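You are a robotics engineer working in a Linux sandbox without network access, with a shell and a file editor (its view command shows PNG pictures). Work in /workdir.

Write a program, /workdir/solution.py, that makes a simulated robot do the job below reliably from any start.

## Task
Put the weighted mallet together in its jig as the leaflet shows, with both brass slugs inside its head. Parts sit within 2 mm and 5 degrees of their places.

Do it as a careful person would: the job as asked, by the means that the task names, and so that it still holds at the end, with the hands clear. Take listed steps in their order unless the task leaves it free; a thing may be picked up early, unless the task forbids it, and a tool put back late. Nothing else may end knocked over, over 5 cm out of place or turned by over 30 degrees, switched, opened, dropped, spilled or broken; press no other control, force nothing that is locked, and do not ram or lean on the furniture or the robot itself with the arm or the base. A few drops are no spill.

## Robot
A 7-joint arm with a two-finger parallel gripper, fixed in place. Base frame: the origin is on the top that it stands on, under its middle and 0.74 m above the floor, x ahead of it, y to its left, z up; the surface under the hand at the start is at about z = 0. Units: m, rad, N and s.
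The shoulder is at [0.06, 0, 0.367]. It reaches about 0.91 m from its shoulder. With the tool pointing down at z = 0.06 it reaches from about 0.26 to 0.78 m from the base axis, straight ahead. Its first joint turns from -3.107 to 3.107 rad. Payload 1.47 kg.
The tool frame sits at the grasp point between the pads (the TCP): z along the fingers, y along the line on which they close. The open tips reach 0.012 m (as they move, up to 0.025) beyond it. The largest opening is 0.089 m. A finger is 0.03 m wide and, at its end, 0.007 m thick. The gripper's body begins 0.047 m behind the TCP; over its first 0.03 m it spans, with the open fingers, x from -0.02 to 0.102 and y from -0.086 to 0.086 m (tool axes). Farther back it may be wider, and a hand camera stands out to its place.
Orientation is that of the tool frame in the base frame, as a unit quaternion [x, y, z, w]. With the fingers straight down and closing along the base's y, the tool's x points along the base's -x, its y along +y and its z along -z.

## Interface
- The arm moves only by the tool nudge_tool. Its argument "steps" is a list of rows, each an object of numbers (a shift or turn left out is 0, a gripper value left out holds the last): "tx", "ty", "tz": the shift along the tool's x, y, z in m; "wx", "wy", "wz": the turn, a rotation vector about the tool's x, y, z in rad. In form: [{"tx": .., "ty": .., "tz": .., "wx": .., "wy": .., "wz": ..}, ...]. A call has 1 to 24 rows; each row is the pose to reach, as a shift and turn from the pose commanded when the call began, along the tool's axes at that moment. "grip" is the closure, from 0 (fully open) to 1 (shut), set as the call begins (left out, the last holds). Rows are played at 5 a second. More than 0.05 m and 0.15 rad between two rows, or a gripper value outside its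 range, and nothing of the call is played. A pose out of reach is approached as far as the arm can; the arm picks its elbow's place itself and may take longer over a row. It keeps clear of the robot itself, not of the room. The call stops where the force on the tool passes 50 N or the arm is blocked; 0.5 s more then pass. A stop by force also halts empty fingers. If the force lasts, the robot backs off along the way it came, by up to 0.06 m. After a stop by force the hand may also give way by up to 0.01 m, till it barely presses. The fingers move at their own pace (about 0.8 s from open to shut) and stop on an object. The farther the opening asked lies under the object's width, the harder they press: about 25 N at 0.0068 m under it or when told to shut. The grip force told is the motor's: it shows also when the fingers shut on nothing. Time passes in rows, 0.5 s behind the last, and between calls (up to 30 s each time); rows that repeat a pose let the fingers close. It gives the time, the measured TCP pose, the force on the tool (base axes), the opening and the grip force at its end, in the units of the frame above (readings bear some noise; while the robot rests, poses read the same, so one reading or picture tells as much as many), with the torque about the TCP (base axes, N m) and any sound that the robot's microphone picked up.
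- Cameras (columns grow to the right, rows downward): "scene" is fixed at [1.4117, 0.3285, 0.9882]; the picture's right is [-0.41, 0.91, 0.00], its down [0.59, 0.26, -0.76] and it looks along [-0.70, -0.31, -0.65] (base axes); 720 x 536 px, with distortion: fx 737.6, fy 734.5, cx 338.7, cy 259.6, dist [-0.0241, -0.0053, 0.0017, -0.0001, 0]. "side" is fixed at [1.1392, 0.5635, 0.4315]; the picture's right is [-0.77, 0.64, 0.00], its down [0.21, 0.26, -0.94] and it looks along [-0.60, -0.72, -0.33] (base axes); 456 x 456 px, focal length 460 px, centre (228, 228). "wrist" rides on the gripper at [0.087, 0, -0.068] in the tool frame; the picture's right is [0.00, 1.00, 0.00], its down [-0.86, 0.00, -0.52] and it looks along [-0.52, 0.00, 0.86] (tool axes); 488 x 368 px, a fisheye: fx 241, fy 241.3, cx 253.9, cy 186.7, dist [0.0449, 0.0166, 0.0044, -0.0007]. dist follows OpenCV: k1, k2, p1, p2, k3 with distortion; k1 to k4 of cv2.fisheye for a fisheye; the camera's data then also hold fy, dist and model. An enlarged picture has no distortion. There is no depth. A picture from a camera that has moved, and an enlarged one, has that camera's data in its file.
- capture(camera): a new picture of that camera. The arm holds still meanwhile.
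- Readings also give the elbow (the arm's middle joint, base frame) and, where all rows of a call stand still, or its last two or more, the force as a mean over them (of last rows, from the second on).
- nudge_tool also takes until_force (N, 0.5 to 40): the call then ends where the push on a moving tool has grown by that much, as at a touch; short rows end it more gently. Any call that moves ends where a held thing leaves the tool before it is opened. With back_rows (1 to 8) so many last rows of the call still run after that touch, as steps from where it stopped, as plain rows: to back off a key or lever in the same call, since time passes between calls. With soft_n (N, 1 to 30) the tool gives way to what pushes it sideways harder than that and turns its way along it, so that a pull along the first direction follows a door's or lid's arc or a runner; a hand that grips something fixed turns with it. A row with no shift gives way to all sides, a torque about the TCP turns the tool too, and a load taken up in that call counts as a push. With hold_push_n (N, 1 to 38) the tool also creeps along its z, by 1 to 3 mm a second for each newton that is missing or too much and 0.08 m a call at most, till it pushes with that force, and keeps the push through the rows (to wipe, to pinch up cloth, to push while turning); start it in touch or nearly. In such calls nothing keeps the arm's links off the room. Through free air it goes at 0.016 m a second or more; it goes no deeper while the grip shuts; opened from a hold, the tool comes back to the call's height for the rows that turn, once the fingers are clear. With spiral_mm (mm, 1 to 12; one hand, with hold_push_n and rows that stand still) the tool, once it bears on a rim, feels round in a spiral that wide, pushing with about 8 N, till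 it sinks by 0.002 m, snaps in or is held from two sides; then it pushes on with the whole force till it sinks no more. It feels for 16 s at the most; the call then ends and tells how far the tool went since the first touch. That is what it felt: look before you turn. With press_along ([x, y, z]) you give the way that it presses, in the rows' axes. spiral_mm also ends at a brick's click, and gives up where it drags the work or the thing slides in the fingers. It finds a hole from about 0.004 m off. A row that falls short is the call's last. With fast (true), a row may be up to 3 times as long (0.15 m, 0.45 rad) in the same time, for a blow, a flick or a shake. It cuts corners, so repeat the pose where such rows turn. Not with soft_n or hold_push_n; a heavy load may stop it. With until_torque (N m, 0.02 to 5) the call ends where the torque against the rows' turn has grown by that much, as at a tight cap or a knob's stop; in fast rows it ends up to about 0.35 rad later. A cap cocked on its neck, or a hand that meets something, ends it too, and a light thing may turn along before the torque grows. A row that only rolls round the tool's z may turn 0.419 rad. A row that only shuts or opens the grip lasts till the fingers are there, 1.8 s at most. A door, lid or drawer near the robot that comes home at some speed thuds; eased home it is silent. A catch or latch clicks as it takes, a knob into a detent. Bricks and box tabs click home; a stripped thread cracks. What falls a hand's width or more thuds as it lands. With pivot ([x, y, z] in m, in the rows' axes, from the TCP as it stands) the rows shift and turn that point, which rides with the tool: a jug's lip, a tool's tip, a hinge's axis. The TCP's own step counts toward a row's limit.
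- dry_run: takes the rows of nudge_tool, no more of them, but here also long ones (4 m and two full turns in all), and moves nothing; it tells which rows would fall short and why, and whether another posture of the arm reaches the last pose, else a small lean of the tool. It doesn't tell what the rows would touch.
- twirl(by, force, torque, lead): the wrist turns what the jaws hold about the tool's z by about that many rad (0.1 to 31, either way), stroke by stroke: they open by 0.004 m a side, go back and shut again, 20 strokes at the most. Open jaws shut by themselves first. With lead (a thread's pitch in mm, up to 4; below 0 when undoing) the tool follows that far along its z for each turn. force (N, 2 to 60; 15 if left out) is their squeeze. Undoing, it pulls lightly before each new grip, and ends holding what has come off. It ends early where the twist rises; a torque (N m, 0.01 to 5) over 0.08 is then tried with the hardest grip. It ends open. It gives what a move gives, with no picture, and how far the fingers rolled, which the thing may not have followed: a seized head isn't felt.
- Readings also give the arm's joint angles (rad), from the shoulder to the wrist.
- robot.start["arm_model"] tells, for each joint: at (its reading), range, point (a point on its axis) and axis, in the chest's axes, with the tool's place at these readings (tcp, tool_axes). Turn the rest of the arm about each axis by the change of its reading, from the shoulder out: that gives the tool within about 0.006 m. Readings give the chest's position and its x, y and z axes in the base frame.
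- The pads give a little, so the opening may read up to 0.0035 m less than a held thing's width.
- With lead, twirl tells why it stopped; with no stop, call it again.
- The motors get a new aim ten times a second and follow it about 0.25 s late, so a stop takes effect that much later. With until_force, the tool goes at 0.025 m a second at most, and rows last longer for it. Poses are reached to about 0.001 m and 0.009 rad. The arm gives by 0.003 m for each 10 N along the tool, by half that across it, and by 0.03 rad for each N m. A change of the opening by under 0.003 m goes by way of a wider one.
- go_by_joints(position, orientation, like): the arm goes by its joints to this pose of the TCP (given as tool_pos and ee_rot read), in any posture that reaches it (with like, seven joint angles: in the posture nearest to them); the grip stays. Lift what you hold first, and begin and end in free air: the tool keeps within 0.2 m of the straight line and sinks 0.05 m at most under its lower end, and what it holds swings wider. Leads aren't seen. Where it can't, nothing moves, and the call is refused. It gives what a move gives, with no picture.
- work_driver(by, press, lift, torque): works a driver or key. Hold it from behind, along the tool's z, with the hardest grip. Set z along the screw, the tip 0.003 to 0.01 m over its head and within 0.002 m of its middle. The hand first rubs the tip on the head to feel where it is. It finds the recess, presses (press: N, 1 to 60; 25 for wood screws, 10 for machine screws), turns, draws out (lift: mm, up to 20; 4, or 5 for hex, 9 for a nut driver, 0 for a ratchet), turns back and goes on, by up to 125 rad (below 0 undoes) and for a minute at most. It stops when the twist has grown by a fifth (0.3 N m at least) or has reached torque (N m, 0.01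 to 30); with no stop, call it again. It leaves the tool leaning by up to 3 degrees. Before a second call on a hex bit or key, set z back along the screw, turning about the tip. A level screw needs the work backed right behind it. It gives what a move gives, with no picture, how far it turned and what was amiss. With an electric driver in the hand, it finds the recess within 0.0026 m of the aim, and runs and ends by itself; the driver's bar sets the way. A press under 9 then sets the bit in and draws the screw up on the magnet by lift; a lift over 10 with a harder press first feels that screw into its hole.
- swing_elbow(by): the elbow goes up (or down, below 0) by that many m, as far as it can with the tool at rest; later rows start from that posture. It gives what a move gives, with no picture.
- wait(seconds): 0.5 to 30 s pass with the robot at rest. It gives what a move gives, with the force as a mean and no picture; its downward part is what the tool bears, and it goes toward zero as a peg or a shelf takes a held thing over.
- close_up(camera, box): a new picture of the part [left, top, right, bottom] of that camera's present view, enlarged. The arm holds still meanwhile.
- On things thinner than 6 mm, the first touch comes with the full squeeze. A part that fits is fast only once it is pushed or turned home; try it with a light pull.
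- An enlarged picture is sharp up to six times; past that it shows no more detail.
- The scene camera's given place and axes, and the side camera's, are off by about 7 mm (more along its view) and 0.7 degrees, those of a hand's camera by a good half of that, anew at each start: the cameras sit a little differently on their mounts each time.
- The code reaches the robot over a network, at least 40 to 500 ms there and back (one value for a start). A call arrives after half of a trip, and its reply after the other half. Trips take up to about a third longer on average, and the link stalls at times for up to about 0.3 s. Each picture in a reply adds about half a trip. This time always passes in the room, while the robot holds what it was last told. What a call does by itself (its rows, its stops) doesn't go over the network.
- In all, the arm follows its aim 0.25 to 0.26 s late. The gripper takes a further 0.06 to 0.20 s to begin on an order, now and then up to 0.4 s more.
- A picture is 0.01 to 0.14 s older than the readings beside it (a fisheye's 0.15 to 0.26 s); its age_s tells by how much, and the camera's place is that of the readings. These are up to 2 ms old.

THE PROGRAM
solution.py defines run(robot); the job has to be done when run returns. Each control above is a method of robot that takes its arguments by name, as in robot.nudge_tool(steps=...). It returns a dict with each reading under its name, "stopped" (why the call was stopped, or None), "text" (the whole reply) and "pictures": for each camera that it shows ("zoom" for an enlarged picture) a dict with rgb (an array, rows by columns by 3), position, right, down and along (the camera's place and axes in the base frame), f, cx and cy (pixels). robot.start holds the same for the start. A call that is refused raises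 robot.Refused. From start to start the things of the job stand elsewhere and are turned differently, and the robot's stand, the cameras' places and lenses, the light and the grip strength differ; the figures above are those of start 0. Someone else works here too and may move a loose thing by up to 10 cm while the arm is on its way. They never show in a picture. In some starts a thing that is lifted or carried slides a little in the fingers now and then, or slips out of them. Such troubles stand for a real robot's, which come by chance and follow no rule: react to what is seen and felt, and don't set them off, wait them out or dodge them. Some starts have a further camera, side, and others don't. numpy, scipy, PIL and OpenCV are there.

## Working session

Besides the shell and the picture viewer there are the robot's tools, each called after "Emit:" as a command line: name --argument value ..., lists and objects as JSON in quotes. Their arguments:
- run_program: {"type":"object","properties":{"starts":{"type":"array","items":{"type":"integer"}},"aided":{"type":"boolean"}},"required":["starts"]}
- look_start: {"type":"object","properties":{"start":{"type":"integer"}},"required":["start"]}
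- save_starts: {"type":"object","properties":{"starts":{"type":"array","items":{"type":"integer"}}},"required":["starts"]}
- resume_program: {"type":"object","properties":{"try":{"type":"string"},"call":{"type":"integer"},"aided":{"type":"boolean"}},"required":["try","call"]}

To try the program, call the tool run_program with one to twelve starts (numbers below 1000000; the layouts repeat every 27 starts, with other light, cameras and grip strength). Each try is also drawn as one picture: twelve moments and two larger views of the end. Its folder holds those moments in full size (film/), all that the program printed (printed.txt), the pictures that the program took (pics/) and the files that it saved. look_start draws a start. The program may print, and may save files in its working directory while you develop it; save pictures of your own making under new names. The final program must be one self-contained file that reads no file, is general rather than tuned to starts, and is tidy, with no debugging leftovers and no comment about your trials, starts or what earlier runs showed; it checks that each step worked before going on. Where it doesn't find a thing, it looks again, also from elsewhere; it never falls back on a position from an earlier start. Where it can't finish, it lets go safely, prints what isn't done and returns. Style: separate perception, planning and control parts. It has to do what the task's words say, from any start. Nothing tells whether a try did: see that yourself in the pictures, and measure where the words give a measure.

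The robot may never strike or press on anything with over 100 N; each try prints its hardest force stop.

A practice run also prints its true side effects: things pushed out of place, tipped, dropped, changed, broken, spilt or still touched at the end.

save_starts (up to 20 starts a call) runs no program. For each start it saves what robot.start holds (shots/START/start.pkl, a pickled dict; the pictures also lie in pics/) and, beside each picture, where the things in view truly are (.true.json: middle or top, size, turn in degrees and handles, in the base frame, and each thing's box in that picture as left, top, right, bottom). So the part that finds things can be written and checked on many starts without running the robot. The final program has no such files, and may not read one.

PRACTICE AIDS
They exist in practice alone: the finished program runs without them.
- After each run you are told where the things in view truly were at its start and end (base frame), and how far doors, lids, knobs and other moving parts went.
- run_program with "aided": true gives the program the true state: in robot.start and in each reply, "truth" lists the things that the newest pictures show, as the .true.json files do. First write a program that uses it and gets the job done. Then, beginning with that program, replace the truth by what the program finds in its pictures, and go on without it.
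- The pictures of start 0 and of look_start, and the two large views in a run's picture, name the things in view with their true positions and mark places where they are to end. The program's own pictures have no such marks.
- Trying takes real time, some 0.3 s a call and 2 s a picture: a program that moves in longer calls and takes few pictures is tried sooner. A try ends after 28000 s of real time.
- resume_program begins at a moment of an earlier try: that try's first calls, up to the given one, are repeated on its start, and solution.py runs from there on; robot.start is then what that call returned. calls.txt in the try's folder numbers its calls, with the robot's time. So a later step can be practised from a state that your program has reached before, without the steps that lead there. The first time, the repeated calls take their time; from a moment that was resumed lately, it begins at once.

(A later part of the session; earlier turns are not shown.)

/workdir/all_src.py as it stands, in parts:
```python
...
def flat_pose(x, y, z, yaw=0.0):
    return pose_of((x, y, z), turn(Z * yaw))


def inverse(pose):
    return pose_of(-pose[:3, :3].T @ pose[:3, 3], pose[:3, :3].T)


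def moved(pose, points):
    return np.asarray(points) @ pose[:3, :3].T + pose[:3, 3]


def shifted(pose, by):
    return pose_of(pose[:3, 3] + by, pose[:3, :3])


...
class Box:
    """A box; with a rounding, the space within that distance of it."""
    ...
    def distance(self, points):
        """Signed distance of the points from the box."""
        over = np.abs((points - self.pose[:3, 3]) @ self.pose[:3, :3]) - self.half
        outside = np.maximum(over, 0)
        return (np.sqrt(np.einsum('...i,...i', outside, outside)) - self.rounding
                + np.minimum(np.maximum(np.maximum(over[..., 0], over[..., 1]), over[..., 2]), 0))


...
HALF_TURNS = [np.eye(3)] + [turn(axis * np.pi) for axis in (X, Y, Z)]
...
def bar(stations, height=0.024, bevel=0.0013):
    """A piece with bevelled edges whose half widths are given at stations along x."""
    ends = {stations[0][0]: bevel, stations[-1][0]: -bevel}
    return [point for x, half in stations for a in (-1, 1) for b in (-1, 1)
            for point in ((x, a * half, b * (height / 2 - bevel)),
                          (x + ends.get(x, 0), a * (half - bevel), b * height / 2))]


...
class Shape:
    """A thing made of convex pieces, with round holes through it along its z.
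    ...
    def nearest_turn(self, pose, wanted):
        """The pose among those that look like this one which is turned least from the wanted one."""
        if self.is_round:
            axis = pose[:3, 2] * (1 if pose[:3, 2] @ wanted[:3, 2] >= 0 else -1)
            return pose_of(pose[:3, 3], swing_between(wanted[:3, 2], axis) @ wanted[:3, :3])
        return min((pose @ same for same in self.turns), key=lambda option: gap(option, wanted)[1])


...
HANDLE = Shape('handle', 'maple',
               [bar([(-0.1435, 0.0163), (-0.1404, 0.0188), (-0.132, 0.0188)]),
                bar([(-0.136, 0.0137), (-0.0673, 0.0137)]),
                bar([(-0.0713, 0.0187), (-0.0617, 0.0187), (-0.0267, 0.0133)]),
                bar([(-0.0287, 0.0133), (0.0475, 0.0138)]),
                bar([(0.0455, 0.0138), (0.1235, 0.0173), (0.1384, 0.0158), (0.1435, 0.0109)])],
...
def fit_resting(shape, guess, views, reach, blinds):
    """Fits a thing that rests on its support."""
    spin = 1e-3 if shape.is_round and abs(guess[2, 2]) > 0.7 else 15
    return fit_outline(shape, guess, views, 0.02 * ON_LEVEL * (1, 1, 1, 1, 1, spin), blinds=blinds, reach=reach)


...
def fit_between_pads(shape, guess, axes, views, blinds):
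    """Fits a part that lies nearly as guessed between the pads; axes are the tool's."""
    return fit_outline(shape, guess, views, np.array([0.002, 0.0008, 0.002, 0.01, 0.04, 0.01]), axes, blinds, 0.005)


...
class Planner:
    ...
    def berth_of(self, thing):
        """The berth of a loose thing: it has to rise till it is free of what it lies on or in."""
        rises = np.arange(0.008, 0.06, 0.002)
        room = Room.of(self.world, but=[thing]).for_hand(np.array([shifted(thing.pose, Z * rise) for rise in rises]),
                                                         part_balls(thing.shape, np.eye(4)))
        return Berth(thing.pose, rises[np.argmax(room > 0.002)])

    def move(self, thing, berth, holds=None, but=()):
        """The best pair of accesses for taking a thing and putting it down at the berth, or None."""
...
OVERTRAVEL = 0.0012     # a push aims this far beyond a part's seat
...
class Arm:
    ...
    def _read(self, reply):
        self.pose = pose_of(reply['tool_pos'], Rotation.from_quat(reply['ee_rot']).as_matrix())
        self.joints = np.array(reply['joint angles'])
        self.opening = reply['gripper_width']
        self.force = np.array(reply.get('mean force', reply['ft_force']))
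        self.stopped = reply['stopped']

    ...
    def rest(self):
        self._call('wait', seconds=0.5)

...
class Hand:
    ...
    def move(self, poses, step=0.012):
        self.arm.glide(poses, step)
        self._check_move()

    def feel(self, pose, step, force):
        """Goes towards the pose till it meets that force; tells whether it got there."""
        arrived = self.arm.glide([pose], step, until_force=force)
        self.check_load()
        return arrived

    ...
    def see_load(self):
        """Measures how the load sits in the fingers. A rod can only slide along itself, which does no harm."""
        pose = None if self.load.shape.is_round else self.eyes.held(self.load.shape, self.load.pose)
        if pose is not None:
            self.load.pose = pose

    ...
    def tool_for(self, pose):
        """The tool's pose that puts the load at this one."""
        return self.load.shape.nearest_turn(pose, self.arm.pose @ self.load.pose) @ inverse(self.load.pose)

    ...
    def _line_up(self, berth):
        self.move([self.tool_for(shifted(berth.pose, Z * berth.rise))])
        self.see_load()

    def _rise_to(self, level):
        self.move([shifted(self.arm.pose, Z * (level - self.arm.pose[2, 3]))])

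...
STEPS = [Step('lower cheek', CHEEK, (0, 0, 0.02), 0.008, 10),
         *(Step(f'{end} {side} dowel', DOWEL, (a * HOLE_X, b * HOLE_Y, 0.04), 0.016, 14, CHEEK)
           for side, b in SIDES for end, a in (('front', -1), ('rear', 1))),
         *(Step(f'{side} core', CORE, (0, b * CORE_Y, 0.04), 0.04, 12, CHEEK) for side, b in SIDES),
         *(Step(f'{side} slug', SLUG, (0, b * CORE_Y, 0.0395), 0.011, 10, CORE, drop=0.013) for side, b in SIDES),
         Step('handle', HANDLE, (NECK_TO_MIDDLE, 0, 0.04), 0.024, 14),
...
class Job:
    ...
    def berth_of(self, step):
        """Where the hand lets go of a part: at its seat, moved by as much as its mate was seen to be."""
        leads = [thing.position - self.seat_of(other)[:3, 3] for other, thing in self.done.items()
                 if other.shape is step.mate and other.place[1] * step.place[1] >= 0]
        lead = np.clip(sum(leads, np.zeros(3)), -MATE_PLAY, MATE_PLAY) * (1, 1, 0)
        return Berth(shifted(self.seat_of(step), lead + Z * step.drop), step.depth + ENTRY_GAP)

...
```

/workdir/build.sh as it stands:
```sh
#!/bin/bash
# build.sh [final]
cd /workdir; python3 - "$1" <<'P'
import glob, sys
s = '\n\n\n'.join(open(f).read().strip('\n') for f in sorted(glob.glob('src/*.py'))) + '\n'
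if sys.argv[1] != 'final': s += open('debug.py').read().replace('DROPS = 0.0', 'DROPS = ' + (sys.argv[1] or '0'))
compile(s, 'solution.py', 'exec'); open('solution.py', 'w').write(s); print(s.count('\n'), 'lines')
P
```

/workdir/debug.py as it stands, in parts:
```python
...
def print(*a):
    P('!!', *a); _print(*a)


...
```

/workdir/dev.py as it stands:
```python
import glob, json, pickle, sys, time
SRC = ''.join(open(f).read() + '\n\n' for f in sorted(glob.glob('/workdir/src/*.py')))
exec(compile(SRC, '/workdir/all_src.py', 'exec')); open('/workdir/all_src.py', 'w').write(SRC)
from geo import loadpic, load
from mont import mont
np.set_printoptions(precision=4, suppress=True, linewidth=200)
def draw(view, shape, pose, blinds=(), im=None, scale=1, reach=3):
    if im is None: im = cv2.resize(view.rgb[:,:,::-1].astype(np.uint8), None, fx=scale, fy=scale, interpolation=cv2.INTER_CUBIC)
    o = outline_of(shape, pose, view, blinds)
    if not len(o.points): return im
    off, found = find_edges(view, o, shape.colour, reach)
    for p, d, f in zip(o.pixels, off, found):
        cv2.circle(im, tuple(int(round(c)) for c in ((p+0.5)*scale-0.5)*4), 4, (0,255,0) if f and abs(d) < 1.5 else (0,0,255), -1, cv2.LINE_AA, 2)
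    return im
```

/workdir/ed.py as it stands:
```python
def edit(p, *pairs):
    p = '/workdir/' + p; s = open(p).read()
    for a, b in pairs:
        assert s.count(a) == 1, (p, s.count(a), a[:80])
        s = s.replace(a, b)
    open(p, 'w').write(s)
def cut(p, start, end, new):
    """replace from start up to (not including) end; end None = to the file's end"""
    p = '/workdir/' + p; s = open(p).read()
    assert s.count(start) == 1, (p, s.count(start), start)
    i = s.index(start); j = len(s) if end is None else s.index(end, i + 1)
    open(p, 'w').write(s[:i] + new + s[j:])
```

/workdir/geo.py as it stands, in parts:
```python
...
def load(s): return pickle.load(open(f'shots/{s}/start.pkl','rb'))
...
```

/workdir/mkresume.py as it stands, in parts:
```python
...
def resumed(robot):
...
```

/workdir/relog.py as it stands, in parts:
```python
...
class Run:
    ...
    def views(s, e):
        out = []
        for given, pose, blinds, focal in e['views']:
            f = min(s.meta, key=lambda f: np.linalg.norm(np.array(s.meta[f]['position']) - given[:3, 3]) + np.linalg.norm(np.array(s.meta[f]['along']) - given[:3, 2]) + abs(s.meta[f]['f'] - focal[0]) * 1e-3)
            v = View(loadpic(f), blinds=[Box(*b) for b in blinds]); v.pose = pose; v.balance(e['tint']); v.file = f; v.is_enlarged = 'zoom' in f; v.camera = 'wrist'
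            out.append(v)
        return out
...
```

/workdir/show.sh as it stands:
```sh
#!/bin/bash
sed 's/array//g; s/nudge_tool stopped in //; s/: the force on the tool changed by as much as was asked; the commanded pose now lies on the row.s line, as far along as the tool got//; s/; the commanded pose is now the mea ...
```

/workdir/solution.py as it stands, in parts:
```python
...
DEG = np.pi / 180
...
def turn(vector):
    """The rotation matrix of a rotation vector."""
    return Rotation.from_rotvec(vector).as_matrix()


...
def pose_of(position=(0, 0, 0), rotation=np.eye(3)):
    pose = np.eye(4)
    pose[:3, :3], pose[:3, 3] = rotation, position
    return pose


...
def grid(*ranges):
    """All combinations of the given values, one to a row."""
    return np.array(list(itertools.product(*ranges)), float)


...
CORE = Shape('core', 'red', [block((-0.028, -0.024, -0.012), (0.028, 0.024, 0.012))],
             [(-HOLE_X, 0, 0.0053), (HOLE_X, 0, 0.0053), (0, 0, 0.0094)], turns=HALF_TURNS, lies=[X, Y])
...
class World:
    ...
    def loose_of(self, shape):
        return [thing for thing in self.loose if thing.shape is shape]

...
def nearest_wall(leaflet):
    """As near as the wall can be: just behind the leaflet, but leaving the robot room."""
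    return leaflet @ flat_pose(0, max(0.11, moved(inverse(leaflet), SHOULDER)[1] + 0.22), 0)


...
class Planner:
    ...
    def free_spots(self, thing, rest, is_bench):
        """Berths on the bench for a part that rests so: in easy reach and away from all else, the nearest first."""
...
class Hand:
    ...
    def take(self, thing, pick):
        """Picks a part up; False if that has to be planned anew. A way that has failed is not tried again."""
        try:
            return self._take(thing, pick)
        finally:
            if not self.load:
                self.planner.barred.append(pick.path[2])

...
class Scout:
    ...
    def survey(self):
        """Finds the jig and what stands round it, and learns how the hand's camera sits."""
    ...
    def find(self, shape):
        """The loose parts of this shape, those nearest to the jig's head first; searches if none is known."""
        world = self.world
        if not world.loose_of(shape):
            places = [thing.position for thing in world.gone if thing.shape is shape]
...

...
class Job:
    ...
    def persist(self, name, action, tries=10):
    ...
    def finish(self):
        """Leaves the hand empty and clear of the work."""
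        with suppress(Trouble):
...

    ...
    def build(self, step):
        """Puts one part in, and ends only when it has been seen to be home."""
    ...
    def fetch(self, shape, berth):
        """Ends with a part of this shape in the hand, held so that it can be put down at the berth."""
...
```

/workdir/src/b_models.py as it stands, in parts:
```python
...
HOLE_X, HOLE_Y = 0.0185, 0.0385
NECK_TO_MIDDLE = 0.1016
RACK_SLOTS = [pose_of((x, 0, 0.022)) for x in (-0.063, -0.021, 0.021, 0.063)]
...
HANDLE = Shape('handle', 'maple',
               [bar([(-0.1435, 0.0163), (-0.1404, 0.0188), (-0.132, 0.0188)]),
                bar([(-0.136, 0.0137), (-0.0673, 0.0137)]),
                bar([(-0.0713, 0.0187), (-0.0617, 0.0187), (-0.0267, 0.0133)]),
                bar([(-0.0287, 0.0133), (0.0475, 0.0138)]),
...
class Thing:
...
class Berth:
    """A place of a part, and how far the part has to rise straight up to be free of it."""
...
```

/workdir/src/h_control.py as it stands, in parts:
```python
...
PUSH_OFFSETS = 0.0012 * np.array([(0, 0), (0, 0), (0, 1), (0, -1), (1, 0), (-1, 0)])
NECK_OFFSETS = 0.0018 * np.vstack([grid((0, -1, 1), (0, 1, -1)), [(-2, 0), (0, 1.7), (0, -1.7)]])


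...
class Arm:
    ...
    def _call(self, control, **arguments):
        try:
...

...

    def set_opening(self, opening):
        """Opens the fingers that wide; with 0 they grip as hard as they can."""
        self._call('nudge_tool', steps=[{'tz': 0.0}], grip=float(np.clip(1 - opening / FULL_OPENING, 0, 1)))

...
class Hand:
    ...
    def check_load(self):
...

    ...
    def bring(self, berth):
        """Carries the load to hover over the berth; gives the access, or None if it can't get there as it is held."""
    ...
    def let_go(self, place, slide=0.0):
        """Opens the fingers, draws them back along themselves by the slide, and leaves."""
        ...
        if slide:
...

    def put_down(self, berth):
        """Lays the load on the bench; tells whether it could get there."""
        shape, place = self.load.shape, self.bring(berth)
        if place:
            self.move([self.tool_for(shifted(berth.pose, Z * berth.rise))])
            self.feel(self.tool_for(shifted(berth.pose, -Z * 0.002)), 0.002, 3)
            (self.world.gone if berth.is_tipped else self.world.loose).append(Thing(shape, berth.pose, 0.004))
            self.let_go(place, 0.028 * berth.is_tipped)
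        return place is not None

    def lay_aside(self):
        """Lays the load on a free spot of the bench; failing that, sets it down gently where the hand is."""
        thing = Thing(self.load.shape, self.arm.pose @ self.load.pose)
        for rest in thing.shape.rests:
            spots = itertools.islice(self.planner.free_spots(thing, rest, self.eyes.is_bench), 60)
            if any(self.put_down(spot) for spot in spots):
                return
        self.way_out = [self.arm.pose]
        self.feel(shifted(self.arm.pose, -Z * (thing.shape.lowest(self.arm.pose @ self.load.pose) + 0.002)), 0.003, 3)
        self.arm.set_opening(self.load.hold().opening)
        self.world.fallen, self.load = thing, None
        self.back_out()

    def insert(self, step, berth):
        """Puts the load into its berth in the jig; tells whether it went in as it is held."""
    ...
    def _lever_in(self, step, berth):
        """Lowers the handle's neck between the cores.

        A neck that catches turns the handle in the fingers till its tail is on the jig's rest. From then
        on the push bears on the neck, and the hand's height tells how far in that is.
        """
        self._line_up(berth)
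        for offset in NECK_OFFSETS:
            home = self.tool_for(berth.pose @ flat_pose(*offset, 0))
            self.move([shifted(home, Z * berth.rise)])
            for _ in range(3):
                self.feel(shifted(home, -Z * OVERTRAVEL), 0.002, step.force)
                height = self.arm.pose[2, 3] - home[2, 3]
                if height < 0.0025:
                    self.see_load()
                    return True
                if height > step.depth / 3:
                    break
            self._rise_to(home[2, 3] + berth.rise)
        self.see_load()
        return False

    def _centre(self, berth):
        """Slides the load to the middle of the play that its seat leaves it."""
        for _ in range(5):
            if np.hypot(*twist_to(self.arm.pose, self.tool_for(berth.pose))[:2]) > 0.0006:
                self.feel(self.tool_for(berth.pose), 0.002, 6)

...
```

View /workdir/v/tv.png

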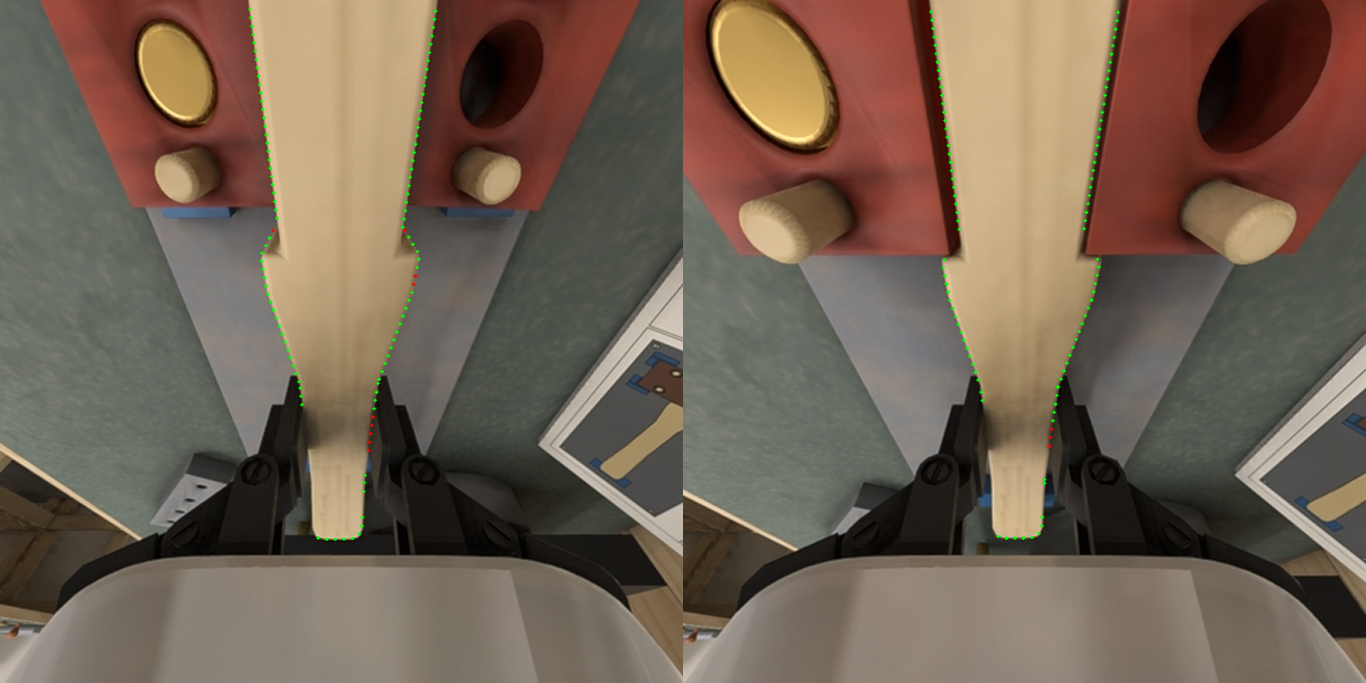

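```bash
cd /workdir && cat t_gap.py | head -30; for r in 020 021 022 023 024 025 026; do echo "== $r $(ls -d runs/${r}_*)"; head -c 900 runs/${r}_*/printed.txt; done
```

```text
from relog import *
for d in sorted(glob.glob(f'runs/{sys.argv[1]}_start*')):
    log = pickle.load(open(d + '/log.pkl', 'rb')); txt = open(d + '/dbg.txt').read()
    S = [e for e in log if e['tag'] == 'seated']
    off = lambda e: ((inverse(e['guess']) @ SH[e['shape']].nearest_turn(e['pose'], e['guess']))[:2, 3] * 1e3).round(1)
    last = {}
    for e in S:
        if gap(e['guess'], e['pose'])[0] > 0: last[e['shape'], tuple(e['guess'][:3, 3].round(3))] = e
    o = {s: [off(e) for (n, _), e in last.items() if n == s] for s in ('cheek', 'core', 'handle')}
    if len(o['core']) < 2: continue
    part = txt[txt.rfind('take handle True'):]; part = part[:part.find('seated handle')]
    print(d[5:], 'cheek', o['cheek'][0], 'cores', o['core'][0], o['core'][1], 'gap %.1f' % (29 + o['core'][1][1] - o['core'][0][1]), 'handle stops', part.count('   stop'), o['handle'], 'top', o['cheek'][1:], 'stops', txt[txt.rfind('take cheek True'):].count('   stop'))
== 020 runs/020_start36
start [0.3216 0.1252 0.0887] [('mallet core', [0.421, 0.164, 0.04]), ('mallet core', [0.421, 0.087, 0.04]), ('mallet handle', [0.319, 0.125, 0.071])]
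dy 0   7.4*   7.1*   8.1*   7.5*   8.4*   8.1*   7.9*
dy -1   8.9*   9.1*   9.7*   9.0*  13.5*   8.4*   9.1*
dy 1  11.5*  11.6*  14.2    9.8*  10.7*  10.0*  10.4*
== 021 runs/021_start36
[{'name': 'mallet core', 'centre': [0.421, 0.087, 0.04], 'size': [0.056, 0.048, 0.024], 'yaw': -2.0, 'tilt': 0, 'foot_top_z': [0.028, 0.052]}, {'name': 'mallet handle', 'centre': [0.319, 0.125, 0.071], 'size': [0.287, 0.038, 0.024], 'yaw': -180.0, 'tilt': 0, 'foot_top_z': [0.058, 0.084]}]
dy  0.0 [ 0.3 -0.1 -9.8] [ 0.1 -0.1  0.2] [0.01 0.03 0.  ] [0.2 0.  2. ]
dy  0.4 [-0.9 -0.4 -8. ] [-0.2 -0.   0.2] [-0.02 -0.07 -0.02] [ 0.2 -2.2  2. ]
dy -0.4 [ 1.3  0.9 -9.3] [-0.3  0.2  1.8] [ 0.07 -0.2   0.03] [ 0.2 -4.2  2. ]
dy  0.8 [-0.3  0.8 -7.9] [ 0.5 -0.1 -0. ] [ 0.07  0.   -0.02] [ 4.   2.  -0.3]
dy -0.8 [ 1.5 -0.2 -8.6] [ 0.1 -0.  -0.3] [-0.01  0.   -0.01] [ 4.   0.  -0.3]
dy  1.2 [ 0.9  1.8 -8.1] [0.  0.1 0.1] [-0.03 -0.05  0.  ] [ 3.8  0.  -2.3]
dy -1.2 [-0.5 -1.  -9.9] [ 0.  -0.2  0.1] [-0.01 -0.01 -0.04] [-1.5 -0.   6.1]
dy  1.6 [ 0.   2.1 -8.3] [ 0.1 -0.3  0. ] [-0.04  0.02  0.06] [6.3== 022 runs/022_start36
roll 1 e 0 True neck [0.5 9.4] slip [ 0.3 -0.2  0.8] F [ 0.7 -0.7 -2.2]
roll 1 e 1.2 False neck [ 0.1 21.5] slip [-1.2 -1.4 81.4] F [-0.5 -0.1  0.9]
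roll 1 e -1.2 True neck [-0.1 10.2] slip [-0.1 -0.2  0.7] F [-0.6 -0.8 -1.6]
roll 1 e 2.2 True neck [ 2.1 10.3] slip [-0.4 -0.1  0.8] F [-0.3  0.6 -2.1]
roll 1 e -2.2 False neck [-1.7 27. ] slip [ -0.9  -1.1 113.2] F [-0.4  0.   0.5]
roll -1 e 0 True neck [ 1.  10.3] slip [ 0.2 -0.3  0.4] F [-0.4  0.1 -1.5]
roll -1 e 1.2 True neck [1.4 9.2] slip [ 0.3  0.1 -1. ] F [-0.7 -0.4 -0.9]
roll -1 e -1.2 True neck [-1.3 10.4] slip [ 0.6 -0.8 -0.4] F [ 0.4  0.6 -1.5]
roll -1 e 2.2 True neck [1.  8.9] slip [ 0.4 -0.5 -0.1] F [-0.3 -0.7 -2.3]
roll -1 e -2.2 False neck [-2.6 14.6] slip [0. 0. 0.] F [ 0.2 -1.4  3.7]
sweep 1 e 0 False neck [ 0.2 13.4] slip [0. 0. 0.] F [-0.2 -0.2 -0.7]
sweep 1 e 1.2 True neck [ 2. 11.] slip [ 0.2 -0.6 -3.5] F [ 0.7 -0.3 -0== 023 runs/023_start36
e 0 0 [10.1 -1.   7.6 -1.  -0.2  1.4] neck [-101.2    1.1    0.1] slip [-1.3  0.2 11.1] w 27.6
e 0 0 [14.3  1.7 14.2  8.6 14.3  0.2] neck [-102.3   -1.3   27. ] slip [ -0.9  -1.2 112. ] w 27.6
e 0 1.2 [14.4  1.1 14.4 12.   8.5 -2. ] neck [-103.3    1.2    8.3] slip [0. 0. 0.] w 27.6
e 0 -1.2 [ 7.4  0.6  4.1 -2.2 -0.4  0.3] neck [-101.6   -1.4   -0.4] slip [0. 0. 0.] w 27.6
e 0 2.2 [ 4.5  1.2  1.2 -0.6  0.1  0.4] neck [-101.4    2.3    0.7] slip [0. 0. 0.] w 27.6
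e 0 -2.2 [14.  -0.1 13.9  8.6 13.3  0.6] neck [-102.6   -3.3   13. ] slip [0. 0. 0.] w 27.6
e 1.2 1.2 [-1.3  2.9] neck [-100.4    0.3   -0.2] slip [-2.1 -0.4 -2. ] w 27.6
e -1.2 -1.2 [15.2  0.5 15.1  6.6 14.6 -1.5] neck [-103.1   -1.6   13.6] slip [0. 0. 0.] w 27.6
e 0 3 [0.2 3.1] neck [-100.1    2.4   -0.2] slip [-1.2  0.9  3.1] w 27.6
e 0 -3 [14.6  1.  14.3  5.5 14.3 -0.3] neck [-101.8   -4.1   14.3] slip [0. 0. 0.] w 27.6
== 024 runs/024_start36
up [ 1.  -0.7  0.2  0.   0.   0. ]
again [0.2 0.2 0.1 0.  0.  0. ]
again [0.2 0.2 0.3 0.  0.  0. ]
again [0.2 0.2 0.3 0.  0.  0. ]
down rel [-1.1  0.3 -0.6  0.   0.   0. ]
down rel [0.  0.  0.6 0.  0.  0. ]
down rel [ 0.4  0.2 -0.7  0.   0.   0. ]
down rel [0.1 0.8 1.3 0.  0.  0. ]
up [-0.7 -0.3 -0.5  0.   0.   0. ]
down abs [ 0.7 -0.7 -1.6  0.   0.   0. ]
down abs [0.3 0.6 0.4 0.  0.  0. ]
down abs [ 0.5 -0.4 -0.3  0.   0.   0. ]
down abs [-0.6  0.4  1.   0.   0.   0. ]
up [0.1 0.6 0.6 0.  0.  0. ]
zero [-0.1  0.  -0.1  0.   0.   0. ]
zero [0. 0. 0. 0. 0. 0.]
zero [0. 0. 0. 0. 0. 0.]
rest [0. 0. 0. 0. 0. 0.]
rest [0. 0. 0. 0. 0. 0.]
== 025 runs/025_start36
e 0 0 True [12.6 12.7 12.8 15.4 15.3 12.5 12.6 12.6 15.3 12.4 12.4 12.4 12.4 12.4  1.  -0.4] at [-0.2  0.2 -0.4] slip [-1.5  0.6  4.8] F [-0.8 -0.8  1.4]
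e 0 -1.2 True [12.3 11.5  0.9 -0.2 -0.3 -0.5] at [-0.6 -0.  -0.5] slip [-0.1 -0.3 -5.8] F [-1.2 -1.6  3.6]
e 0 -2.2 True [ 1.3 -0.2 -0.3] at [-0.3  0.1 -0.3] slip [ 0.3  0.  -2.8] F [-0.9 -2.7  0.4]
e -1.5 0 True [ 1.3 -0.3 -0.3 -0.4] at [ 0.5  0.4 -0.4] slip [-0.3 -0.1  1.2] F [-3.5  0.2  5.3]
e 1.5 0 False [12.2 12.2 12.2 15.1 14.8 12.1 12.  12.3 12.1 12.2 12.2 15.  12.2 12.2 12.2 12.3 12.3 12.2 12.1 12.2 12.2 14.9] at [ 2.7 -3.7 32.4] slip [  0.4  -2.  104.5] F [ 0.6 -0.1 -1.8]
e -1.5 -1.5 True [1.2] at [ 0.4 -0.3 -0.3] slip [-0.8  0.5  2. ] F [-0.6 -1.8 -0.9]
e 0 2.2 True [ 0.8 -0.4] at [ 0.1  0.4 -0.4] slip [-0.2 -0.   3.5] F [-1.2  1.   0.4]
e 0 0 True [1.2 0.1 0.1 0.1] at [-0.   0.2  0.1] slip [ 0.  -0.5  0.1] F [0.4 0.7 2.2]
== 026 runs/026_start14
Traceback (most recent call last):
  File "solution.py", line 2443, in run
    ok = hand._lever_in(step, b)
  File "solution.py", line 2112, in _lever_in
    self._line_up(berth)
    ~~~~~~~~~~~~~^^^^^^^
  File "solution.py", line 2087, in _line_up
    self.move([self.tool_for(shifted(berth.pose, Z * berth.rise))])
    ~~~~~~~~~^^^^^^^^^^^^^^^^^^^^^^^^^^^^^^^^^^^^^^^^^^^^^^^^^^^^^^
  File "solution.py", line 1929, in move
    self._check_move()
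    ~~~~~~~~~~~~~~~~^^
  File "solution.py", line 1945, in _check_move
    self.check_load()
    ~~~~~~~~~~~~~~~^^
  File "solution.py", line 1953, in check_load
    raise Trouble(f'the {shape.name} has left the fingers')
<run_path>.T
```

```bash
cd /workdir && cat > body.py <<'E'
def run(robot):
    job = resumed(robot); h, w, arm = job.hand, job.world, job.hand.arm
    step = STEPS[-2]; b = job.berth_of(step); J = inverse(w.jig)
    rel = lambda p: (inverse(b.pose) @ HANDLE.nearest_turn(p, b.pose))
    at = lambda: rel(arm.pose @ h.load.pose)[:3, 3] * 1e3
    neck = lambda: moved(rel(arm.pose @ h.load.pose), (-0.1016, 0, 0)) * 1e3 + (101.6, 0, 0)
    F = lambda: J[:3, :3] @ arm.force
    for k, off in enumerate([(0, 0), (1.5, 0), (3, 0), (-3.5, 0), (0, -2.5), (0, 3), (2, -2)]):
        h._line_up(b); h._line_up(b)
        home = h.tool_for(b.pose @ flat_pose(off[0] * 1e-3, off[1] * 1e-3, 0))
        h.move([shifted(home, Z * b.rise)])
        h.feel(shifted(home, -Z * OVERTRAVEL), 0.002, 14)
        height = lambda: (arm.pose[2, 3] - home[2, 3]) * 1e3
        print('off', off, 'height %.1f' % height(), 'at', at())
        for _ in range(2):
            if height() > 2.5:
                r = robot.nudge_tool(steps=[{'tz': 0.0}] * 3, hold_push_n=14, spiral_mm=5, press_along=(-arm.pose[2, :3]).tolist()); arm._read(r)
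                print('   spiral', 'height %.1f' % height(), 'at', at(), 'F', F(), str(r['stopped'])[:150], [l for l in r['text'].split('\n') if 'spiral' in l or 'felt' in l][:1], 't', r['time'])
        h.see_load(); print('   seen', at(), 'neck', neck())
        if height() < 2.5 and k < 2:
            for d in (X, -X, Y, -Y):
                h.feel(h.tool_for(shifted(b.pose, Z * 0.002)), 0.002, 8)
                h.feel(shifted(arm.pose, w.jig[:3, :3] @ d * 0.008), 0.001, 4); arm.rest(); f = F(); h.see_load()
                print('   touch', d, 'neck', neck(), 'F', f, [np.round(moved(J, t['centre']) * 1e3, 1)[:2].tolist() for t in robot.capture(camera='wrist')['truth'] if t['name'][-4:] in ('core', 'ndle')])
            h.feel(h.tool_for(shifted(b.pose, Z * 0.002)), 0.002, 8)
        h._rise_to(home[2, 3] + b.rise + 0.01)
        h.see_load()
E
python3 mkresume.py 019_start36 302 body.py
```

```text
(no output)
```

Emit:
resume_program --try "019_start36" --call 302 --aided true

```text
start 36: the program ran to its end; ended at 703 s after 148 calls; force stops 0; side effects: ml handle is still touched; picture: runs/031_start36/film.png
truly, at the start (base frame, m): mallet cheek middle [0.321, 0.306, 0.008], turned -117.0 degrees; mallet cheek middle [0.564, 0.294, 0.008], turned -170.0 degrees; mallet core middle [0.653, 0.132, 0.012], turned -178.0 degrees; brass slug middle [0.213, -0.001, 0.012], turned -75.0 degrees; mallet core middle [0.872, 0.105, 0.012], turned 65.0 degrees; brass slug middle [-0.101, 0.224, 0.012], turned -109.0 degrees; maple dowel middle [0.121, 0.266, 0.033], turned 146.0 degrees; maple dowel middle [0.086, 0.289, 0.033], turned 146.0 degrees; maple dowel middle [0.052, 0.313, 0.033], turned 146.0 degrees; maple dowel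 middle [0.017, 0.336, 0.033], turned 146.0 degrees; mallet handle middle [0.655, 0.025, 0.012], turned 177.0 degrees; dowel rack middle [0.069, 0.301, 0.011], turned 146.0 degrees
truly, at the end (base frame, m): mallet cheek middle [0.42, 0.125, 0.02], turned -180.0 degrees; mallet cheek middle [0.564, 0.294, 0.008], turned -170.0 degrees; mallet core middle [0.421, 0.164, 0.04], turned -180.0 degrees; brass slug middle [0.421, 0.165, 0.04], turned -78.0 degrees; mallet core middle [0.421, 0.087, 0.04], turned 0.0 degrees; brass slug middle [-0.056, 0.174, 0.012], turned -108.0 degrees; maple dowel middle [0.44, 0.164, 0.04], turned -146.0 degrees; maple dowel middle [0.403, 0.164, 0.04], turned 147.0 degrees; maple dowel middle [0.439, 0.087, 0.04], turned 146.0 degrees; maple dowel middle [0.402, 0.087, 0.04], turned 78.0 degrees; mallet handle middle [0.32, 0.126, 0.081], turned 179.0 degrees; mallet leaflet middle [0.392, -0.146, 0.133], turned -176.0 degrees; dowel rack middle [0.071, 0.3, 0.011], turned 145.0 degrees
or is held from two sides; the commanded pose is now the measured one [] t 495.4
   seen [-1.2 -1.3 -0.3] neck [-1.2 -1.5 -0.4]
   touch [1. 0. 0.] neck [2.8 0.1 2.7] F [-1.4  0.1 -1.3] [[1.8, -38.6], [2.5, 38.4], [104.7, 0.7]]
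   touch [-1. -0. -0.] neck [-2.6 -0.3  2.4] F [ 0.1 -0.2 -1.5] [[-0.2, -38.6], [-0.5, 38.3], [99.7, 0.7]]
   touch [0. 1. 0.] neck [0.4 2.9 0.8] F [ 0.4 -2.6 -1.4] [[0.8, -37.6], [-0.5, 40.3], [102.7, 4.7]]
   touch [-0. -1. -0.] neck [-1.1 -1.9  2.5] F [ 0.4  2.4 -1.3] [[-0.2, -39.6], [0.5, 39.4], [101.7, -3.3]]
off (1.5, 0) height 10.5 at [ 0.5 -0.4 10.5]
   spiral height -1.1 at [ 2.6  3.8 -1.1] F [-0.4  0.1  5.8] None [] t 553.6
   seen [ 2.8  3.8 -0.2] neck [ 2.8  2.3 -0.3]
   touch [1. 0. 0.] neck [ 3.   1.7 -0.3] F [-0.8 -1.2  4.9] [[1.8, -37.6], [2.5, 40.4], [104.7, 1.7]]
   touch [-1. -0. -0.] neck [-1.9  1.9 -0.4] F [ 0.5 -0.9 -0.9] [[-0.2, -37.6], [-0.5, 40.3], [99.7, 1.7]]
   touch [0. 1. 0.] neck [-0.5  2.8  2.7] F [-0.1 -1.2 -1.6] [[0.8, -37.6], [0.5, 40.4], [101.7, 3.7]]
   touch [-0. -1. -0.] neck [ 0.5 -2.   2. ] F [-0.6  2.1 -1.2] [[0.8, -39.6], [0.5, 39.4], [102.7, -3.3]]
off (3, 0) height 11.4 at [ 3.6  1.5 11.4]
   spiral height -0.6 at [-1.8 -0.2 -0.5] F [0.7 0.6 6. ] stopped in row 3: it sank and bears again, or is held from two sides; the commanded pose is now the measured one [] t 602.1
   seen [-0.9 -0.6 -0.5] neck [-0.9  1.4 -0.4]
off (-3.5, 0) height 14.1 at [-4.1 -0.7 14.1]
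   spiral height -1.7 at [-2.5  0.4 -1.5] F [0.7 0.6 6.5] stopped in row 3: it sank and bears again, or is held from two sides; the commanded pose is now the measured one [] t 627.7
   seen [-1.5  0.4 -0.5] neck [-1.5  0.  -0.3]
off (0, -2.5) height 14.1 at [ 0.4 -1.7 14. ]
   spiral height -0.8 at [-1.8  1.3 -0.6] F [1.1 0.2 6.2] stopped in row 3: it sank and bears again, or is held from two sides; the commanded pose is now the measured one [] t 650.8
   seen [-0.3  1.3 -0.3] neck [-0.3  1.6 -0.2]
off (0, 3) height 13.5 at [-0.2  3.3 13.5]
   spiral height -2.1 at [-2.6  0.7 -1.9] F [1.  0.4 6.1] stopped in row 3: it sank and bears again, or is held from two sides; the commanded pose is now the measured one [] t 676.1
   seen [-0.4  0.7 -0.1] neck [-0.4  1.2 -0.1]
off (2, -2) height 14.0 at [ 0.8 -3.7 14. ]
   spiral height -1.7 at [-1.2 -1.8 -1.3] F [1.2 0.5 6.3] stopped in row 3: it sank and bears again, or is held from two sides; the commanded pose is now the measured one [] t 699.6
   seen [-0.6 -2.   0. ] neck [-0.5  0.   0. ]
```

```bash
cd /workdir && cat > t_hs.py <<'E'
from relog import *
cases = []
for d in sorted(glob.glob('runs/01[789]_start*')) + ['runs/029_start36']:
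    try: R = Run(d[5:])
    except Exception: continue
    seen = set()
    for e in R.log:
        if e['shape'] != 'handle' or e['tag'] in seen or e['tag'] == 'fallen': continue
        ts = [np.array(t['centre']) for t in e['truth'] if t['name'].endswith('handle')]
        if not ts or np.linalg.norm(e['pose'][:3, 3] - ts[0]) > 0.004: continue
        seen.add(e['tag']); cases.append((e, R.views(e), [Box(*b) for b in e['world']], ts[0]))
def H(sh, en):
    return Shape('handle', 'maple',
               [bar([(-0.1435, 0.0163), (-0.1404, 0.0188), (en, 0.0188)]), bar([(-0.136, 0.0137), (-0.0673, 0.0137)]),
                bar([(sh, 0.0187), (-0.0617, 0.0187), (-0.0267, 0.0133)]), bar([(-0.0287, 0.0133), (0.0475, 0.0138)]),
                bar([(0.0455, 0.0138), (0.1235, 0.0173), (0.1384, 0.0158), (0.1435, 0.0109)])], turns=HALF_TURNS[:2], lies=[X], waist=(0.287, 0.0274, 0.024))
for sh, en in ((-0.0713, -0.132), (-0.0721, -0.131), (-0.0727, -0.1305), (-0.0733, -0.13)):
    S = H(sh, en); out = {}
    for e, vs, bl, t in cases:
        if e['tag'] == 'held': f = fit_between_pads(S, e['guess'], e['tool'][:3, :3], vs, bl)
        else:
            bl = [b for b in bl if b.distance(t) > 0.02 or b.half[2] < 0.0115 and False]
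            f = fit_resting(S, e['pose'], vs, 0.003, bl)
        key = e['tag'] + (('N' if e['tool'][:3, 0] @ e['pose'][:3, 0] < 0 else 'T'))
        out.setdefault(key, []).append((f.pose[:3, 0] @ (f.pose[:3, 3] - t) * 1e3, f.support))
    print(sh, en, '  '.join(f'{k} n{len(v)} {np.mean(v, 0)[0]:.2f}+-{np.std(v, 0)[0]:.2f} sup {np.mean(v, 0)[1]:.3f}' for k, v in sorted(out.items()) if len(v) > 3))
E
python3 t_hs.py
```

```text
-0.0713 -0.132 heldN n23 -0.69+-0.63 sup 0.942  measureN n23 -0.29+-0.70 sup 0.982  seatedN n21 0.15+-0.65 sup 0.980
-0.0721 -0.131 heldN n23 -0.04+-0.55 sup 0.942  measureN n23 -0.25+-0.52 sup 0.990  seatedN n21 0.34+-0.67 sup 0.979
-0.0727 -0.1305 heldN n23 0.48+-0.54 sup 0.939  measureN n23 -0.01+-0.54 sup 0.984  seatedN n21 0.27+-0.69 sup 0.978
-0.0733 -0.13 heldN n23 0.95+-0.60 sup 0.935  measureN n23 0.30+-0.59 sup 0.974  seatedN n21 0.22+-0.71 sup 0.977
```

```bash
cd /workdir && cat > /tmp/e5.py <<'E'
import sys; sys.path.insert(0, '/workdir')
from ed import *
edit('src/b_models.py', ('(-0.132, 0.0188)', '(-0.131, 0.0188)'), ('(-0.0713, 0.0187)', '(-0.0721, 0.0187)'), ('NECK_TO_MIDDLE = 0.1016', 'NECK_TO_MIDDLE = 0.1015'))
edit('src/h_control.py', ('''NECK_OFFSETS = 0.0018 * np.vstack([grid((0, -1, 1), (0, 1, -1)), [(-2, 0), (0, 1.7), (0, -1.7)]])
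''', ''), ('''    def set_opening(self, opening):''', '''    def spiral_down(self, force):
        """Feels round for a gap under what is held, and pushes it in with that force."""
        self._call('nudge_tool', steps=[{'tz': 0.0}] * 3, hold_push_n=force, spiral_mm=5,
                   press_along=(-self.pose[2, :3]).tolist())

    def set_opening(self, opening):'''))
cut('src/h_control.py', '''        on the push bears on the neck, and''', '    def _centre(', '''        on the push bears on the neck, which can feel for the gap, and the hand's height tells how far in it is.
        """
        self._line_up(berth)
        home = self.tool_for(berth.pose)
        in_level = home[2, 3] + 0.0025
        for _ in range(3):
            self.move([shifted(home, Z * berth.rise)])
            self.feel(shifted(home, -Z * OVERTRAVEL), 0.002, step.force)
            if self.arm.pose[2, 3] > in_level:
                self.arm.spiral_down(step.force)
                self.check_load()
            if self.arm.pose[2, 3] <= in_level:
                self.see_load()
                return True
            self._rise_to(home[2, 3] + berth.rise)
        self.see_load()
        return False

''')
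cut('src/h_control.py', '''    def put_down(self, berth):''', '''        self.way_out = [self.arm.pose]
''', '''    def put_down(self, spot, drop=0.0):
        """Lays the load on the bench, letting go that far over it; tells whether it could get there."""
        berth = Berth(shifted(spot.pose, Z * drop))
        shape, place = self.load.shape, self.bring(berth)
        if place:
            self.move([self.tool_for(shifted(berth.pose, Z * berth.rise))])
            self.feel(self.tool_for(shifted(berth.pose, -Z * 0.002)), 0.002, 3)
            (self.world.gone if spot.is_tipped else self.world.loose).append(Thing(shape, spot.pose, 0.004))
            self.let_go(place, 0.028 * spot.is_tipped)
        return place is not None

    def lay_aside(self):
        """Lays the load on a free spot of the bench; failing that, sets it down gently where the hand is."""
        thing = Thing(self.load.shape, self.arm.pose @ self.load.pose)
        for rest in thing.shape.rests:
            spots = list(itertools.islice(self.planner.free_spots(thing, rest, self.eyes.is_bench), 40))
            if any(self.put_down(spot, drop) for drop in (0, 0.005) for spot in spots):
                return
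''')
E
python3 /tmp/e5.py; cat > body.py <<'E'
def run(robot):
    robot.start['pictures']['scene'] = robot.capture(camera='scene')['pictures']['scene']
    job = resumed(robot); h, w = job.hand, job.world
    w.leaflet, w.backdrop_doubt = flat_pose(0.392, -0.146, 0, -176 * DEG), 0.01
    w.wall = nearest_wall(w.leaflet)
    h.move([shifted(h.arm.pose, Z * 0.06)])
    for k, (roll, z, slide) in enumerate([(78, 0.052, 0.05), (72, 0.047, 0.05), (84, 0.058, 0.06), (68, 0.045, 0.06), (80, 0.054, 0.0), (74, 0.06, 0), (60, 0.07, 0), (50, 0.08, 0)]):
        P = lambda z, r: pose_of((0.36, 0.29, z), turn(Z * 0.1) @ turn(X * -r * DEG))
        place = h.bring(Berth(P(0.05, 66)))
        if not place: print('no place'); h.lay_aside(); job.fetch(HANDLE, job.berth_of(STEPS[-2])); continue
        h.move([h.tool_for(P(z + 0.006, roll))]); h.feel(shifted(h.arm.pose, -Z * 0.006), 0.002, 3)
        h.arm.set_opening(0.036 if slide else 0.05); h.load = None; h.way_out = []
        h.arm._call('nudge_tool', steps=[{'tz': -(slide or 0.02)}, {'tz': -0.07}, {'tz': -0.07}], fast=True)
        h.move([shifted(h.arm.pose, Z * 0.15)])
        if k == 0: job.scout.survey()
        t = [t for t in robot.capture(camera='scene')['truth'] if t['name'].endswith('handle')]; print(roll, z, slide, t and (t[0]['centre'], t[0]['tilt']))
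        if t and 80 < t[0]['tilt'] < 100: break
        w.gone.append(Thing(HANDLE, P(0, 0))); job.fetch(HANDLE, job.berth_of(STEPS[-2]))
    for step in STEPS: job.persist(step.name, lambda: job.build(step))
    job.finish()
E
python3 mkresume.py 019_start36 302 body.py && cat debug.py >> solution.py
```

```text
(no output)
```

Emit:
resume_program --try "019_start36" --call 302 --aided true

```text
start 36: the program ran to its end; ended at 804 s after 201 calls; force stops 0; side effects: none; picture: runs/032_start36/film.png
truly, at the start (base frame, m): mallet cheek middle [0.321, 0.306, 0.008], turned -117.0 degrees; mallet cheek middle [0.564, 0.294, 0.008], turned -170.0 degrees; mallet core middle [0.653, 0.132, 0.012], turned -178.0 degrees; brass slug middle [0.213, -0.001, 0.012], turned -75.0 degrees; mallet core middle [0.872, 0.105, 0.012], turned 65.0 degrees; brass slug middle [-0.101, 0.224, 0.012], turned -109.0 degrees; maple dowel middle [0.121, 0.266, 0.033], turned 146.0 degrees; maple dowel middle [0.086, 0.289, 0.033], turned 146.0 degrees; maple dowel middle [0.052, 0.313, 0.033], turned 146.0 degrees; maple dowel middle [0.017, 0.336, 0.033], turned 146.0 degrees; mallet handle middle [0.655, 0.025, 0.012], turned 177.0 degrees; dowel rack middle [0.069, 0.301, 0.011], turned 146.0 degrees
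truly, at the end (base frame, m): mallet cheek middle [0.42, 0.125, 0.02], turned -180.0 degrees; mallet cheek middle [0.42, 0.126, 0.06], turned 180.0 degrees; mallet core middle [0.421, 0.164, 0.04], turned 180.0 degrees; mallet core middle [0.42, 0.087, 0.04], turned 0.0 degrees; brass slug middle [-0.056, 0.174, 0.012], turned -108.0 degrees; maple dowel middle [0.439, 0.164, 0.04], turned 147.0 degrees; maple dowel middle [0.402, 0.164, 0.04], turned 147.0 degrees; maple dowel middle [0.439, 0.087, 0.04], turned 123.0 degrees; maple dowel middle [0.402, 0.087, 0.04], turned 56.0 degrees; mallet handle middle [0.319, 0.125, 0.04], turned 180.0 degrees; mallet leaflet middle [0.392, -0.146, 0.133], turned -176.0 degrees
78 0.052 0.05 ([0.345, 0.32, 0.012], 0)
72 0.047 0.05 ([0.35, 0.319, 0.012], 0)
84 0.058 0.06 ([0.34, 0.353, 0.21], 85)
The mallet is put together.
```

```bash
cd /workdir && ./show.sh 032_start36 160 | grep -v -E 'sight| held |suspects wrist handle $' | tail -32
```

```text
14 493s release at 60.2 -164.5 52.8 F -0.6 -0.5 -2.3
18 501s backdrop True sup 0.45 n 139 leaflet 25.9 270.4 5 e None wall 0.38 5 cpu 4.6
26 513s scan wrist cpu 2.0 +cheek0.567 0.294 e 3.1 -0.1 -0. +handle0.347 0.32 e 2.1 0.3 -0. 
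40 541s backdrop True sup 0.86 n 368 leaflet 27.7 269.6 4 e -0.4 2.1 0. wall 0.467 1 cpu 7.3
53 566s !! 78 0.052 0.05 0.345 0.32 0.012 0
59 578s measure True sup 1.00 n 255 e 0.1 0.2 -0. 
65 590s take handle True tilt 10 w 27.4 cost 0.7 
73 600s release at 61. -163.8 46.8 F -0.7 0.5 -1.2
77 607s !! 72 0.047 0.05 0.35 0.319 0.012 0
83 614s scan wrist cpu 1.8 +handle0.351 0.32 e 1.1 1. -0. 
88 624s measure True sup 1.00 n 254 e 1.2 0.6 0. 
94 636s take handle True tilt 10 w 27.4 cost 0.7 
102 646s release at 61.7 -164.5 58.4 F 0.5 -0.4 -1. 
106 652s !! 84 0.058 0.06 0.34 0.353 0.21 85
115 664s suspects wrist handle 0.113 0.456
127 680s fallen handle False sup 0.40 n 176 jig 113.4 -287.6 14.9 tilt 83 e -43.8 -5.6 2.9 true tilt 0 cpu 5.3
132 694s fallen handle False sup 0.35 n 251 jig 118. -285.9 13.8 tilt 11 e -48.5 -7.3 1.8 true tilt 0 cpu 7.0
133 694s suspects scene handle 
137 707s scan wrist cpu 1.2 +handle0.372 0.422 e19.5 3. 0. 
137 707s suspects wrist handle 0.592 0.446
143 718s measure True sup 0.93 n 256 e -0.1 0.2 0. 
149 730s take handle True tilt 10 w 27.6 cost 0.4 
160 744s stop row 13 F -1.5 -0.4 1.8
166 759s release at 101.3 -0.1 40.1 F -0.1 -0.2 -1. 
170 763s seated handle True sup 0.98 n 252 0.6 0.4 -0.2 -0.1 0.5 -5.8
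175 770s measure True sup 1.00 n 427 e 1.2 -0.2 -0. 
181 782s take cheek True tilt 0 w 56.0 cost 0.3 
191 793s stop row 13 F 0.7 -0.2 -0.7
193 793s release at 0.1 -0.3 59.8 F 0.7 -0.2 -0.7
197 797s seated cheek True sup 0.81 n 357 -0.1 0.6 -0.3 3.4 -2.3 -0.5
201 804s !! The mallet is put together.
201 804s end real 361 cpu 61
```

```bash
cd /workdir && cat > body.py <<'E'
def run(robot):
    job = Job(robot); h, w, P = job.hand, job.world, job.planner
    job.scout.survey()
    thing = job.scout.find(CORE)[0]
    for spot in itertools.islice(P.free_spots(thing, CORE.rests[1], job.eyes.is_bench), 0, 60, 3):
        plan = P.move(thing, spot)
        if plan: break
    print('take', h.take(thing, plan[0]), h.put_down(spot))
    T = lambda: print([(t['centre'], t['tilt']) for t in robot.capture(camera='scene')['truth'] if t['name'].endswith('core')])
    T()
    for other in w.loose_of(CORE)[:-1]: w.loose.remove(other); w.built.append(other)
    old = P.move
    P.move = lambda thing, berth, *a, **k: None if abs(thing.pose[2, 2]) < 0.5 and abs(berth.pose[2, 2]) > 0.9 else old(thing, berth, *a, **k)
    oldp = h.put_down
    def pd(spot, *a):
        r = oldp(spot, *a); print('put', r, spot.is_tipped); T(); return r
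    h.put_down = pd
    job.fetch(CORE, Berth(w.jig @ pose_of((0.1, 0, 0.024))))
    print('fetched', h.load.width)
    job.finish()
E
./build.sh final; cat body.py debug.py >> solution.py
```

```text
2453 lines
```

Emit:
run_program --starts '[5]' --aided true

```text
start 5: the program ran to its end; ended at 164 s after 117 calls; force stops 0; side effects: none; picture: runs/033_start5/film.png
truly, at the start (base frame, m): mallet cheek middle [0.534, 0.365, 0.008], turned 71.0 degrees; mallet cheek middle [0.643, 0.235, 0.008], turned 165.0 degrees; mallet core middle [0.674, 0.371, 0.012], turned 150.0 degrees; brass slug middle [0.046, 0.275, 0.012], turned -167.0 degrees; mallet core middle [0.739, 0.03, 0.012], turned 138.0 degrees; brass slug middle [0.121, 0.307, 0.012], turned -66.0 degrees; maple dowel middle [0.212, 0.415, 0.033], turned 180.0 degrees; maple dowel middle [0.17, 0.415, 0.033], turned 180.0 degrees; maple dowel middle [0.128, 0.415, 0.033], turned 180.0 degrees; maple dowel middle [0.086, 0.415, 0.033], turned 180.0 degrees; mallet handle middle [0.683, 0.118, 0.012], turned 176.0 degrees; mallet leaflet middle [0.381, -0.076, 0.133], turned -169.0 degrees
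truly, at the end (base frame, m): mallet cheek middle [0.534, 0.365, 0.008], turned 71.0 degrees; mallet cheek middle [0.643, 0.235, 0.008], turned 165.0 degrees; mallet core middle [0.421, 0.439, 0.012], turned 110.0 degrees; brass slug middle [0.046, 0.275, 0.012], turned -167.0 degrees; mallet core middle [0.739, 0.03, 0.012], turned 138.0 degrees; brass slug middle [0.121, 0.307, 0.012], turned -66.0 degrees; maple dowel middle [0.212, 0.415, 0.033], turned 180.0 degrees; maple dowel middle [0.17, 0.415, 0.033], turned 180.0 degrees; maple dowel middle [0.128, 0.415, 0.033], turned 180.0 degrees; maple dowel middle [0.086, 0.415, 0.033], turned 180.0 degrees; mallet handle middle [0.683, 0.118, 0.012], turned 176.0 degrees; dowel rack middle [0.149, 0.415, 0.011], turned 180.0 degrees; mallet leaflet middle [0.381, -0.076, 0.133], turned -169.0 degrees
take True True
[([0.541, 0.28, 0.024], 90), ([0.739, 0.03, 0.012], 0)]
put True True
[([0.411, 0.438, 0.012], 0), ([0.739, 0.03, 0.012], 0)]
fetched 0.048
put True False
[([0.421, 0.439, 0.012], 0), ([0.739, 0.03, 0.012], 0)]
Not done: lower cheek, front right dowel, rear right dowel, front left dowel, rear left dowel, right core, left core, right slug, left slug, handle, upper cheek.
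```

```bash
cd /workdir && ./show.sh 033_start5 160 | grep -v -E 'sight| held |scan|suspects wrist handle $' | tail -22
```

```text
46 60s measure True sup 0.99 n 324 e -0.1 0.2 0. 
52 71s take core True tilt 30 w 56.0 cost 0.6 
60 84s release at -121.1 -53.6 23.5 F 0.3 0.4 1.9
62 87s !! take True True
63 87s !! 0.541 0.28 0.024 90 0.739 0.03 0.012 0
63 87s detour core True cpu 2
70 98s measure True sup 1.00 n 157 e 0.4 0.4 -0. 
76 108s take core True tilt 0 w 24.0 cost 0.2 
83 118s stop row 6 F -1.1 0.5 0.2
83 118s release at -0.2 -214.6 25.5 F -1.1 0.5 0.2
86 124s !! put True True
87 124s !! 0.411 0.438 0.012 0 0.739 0.03 0.012 0
93 130s suspects wrist core 
98 136s measure True sup 1.00 n 394 e -0.5 1. 0. 
104 147s take core True tilt 0 w 48.0 cost 0.3 
104 147s !! fetched 0.048
110 154s stop row 6 F -0.1 0.8 0.7
110 154s release at -0.2 -214.4 12.6 F -0.1 0.8 0.7
112 158s !! put True False
113 158s !! 0.421 0.439 0.012 0 0.739 0.03 0.012 0
117 164s !! Not done: lower cheek front right dowel rear right dowel front left dowel rear left dowel right core left core right slug left slug handle upper che
117 164s end real 168 cpu 36
```

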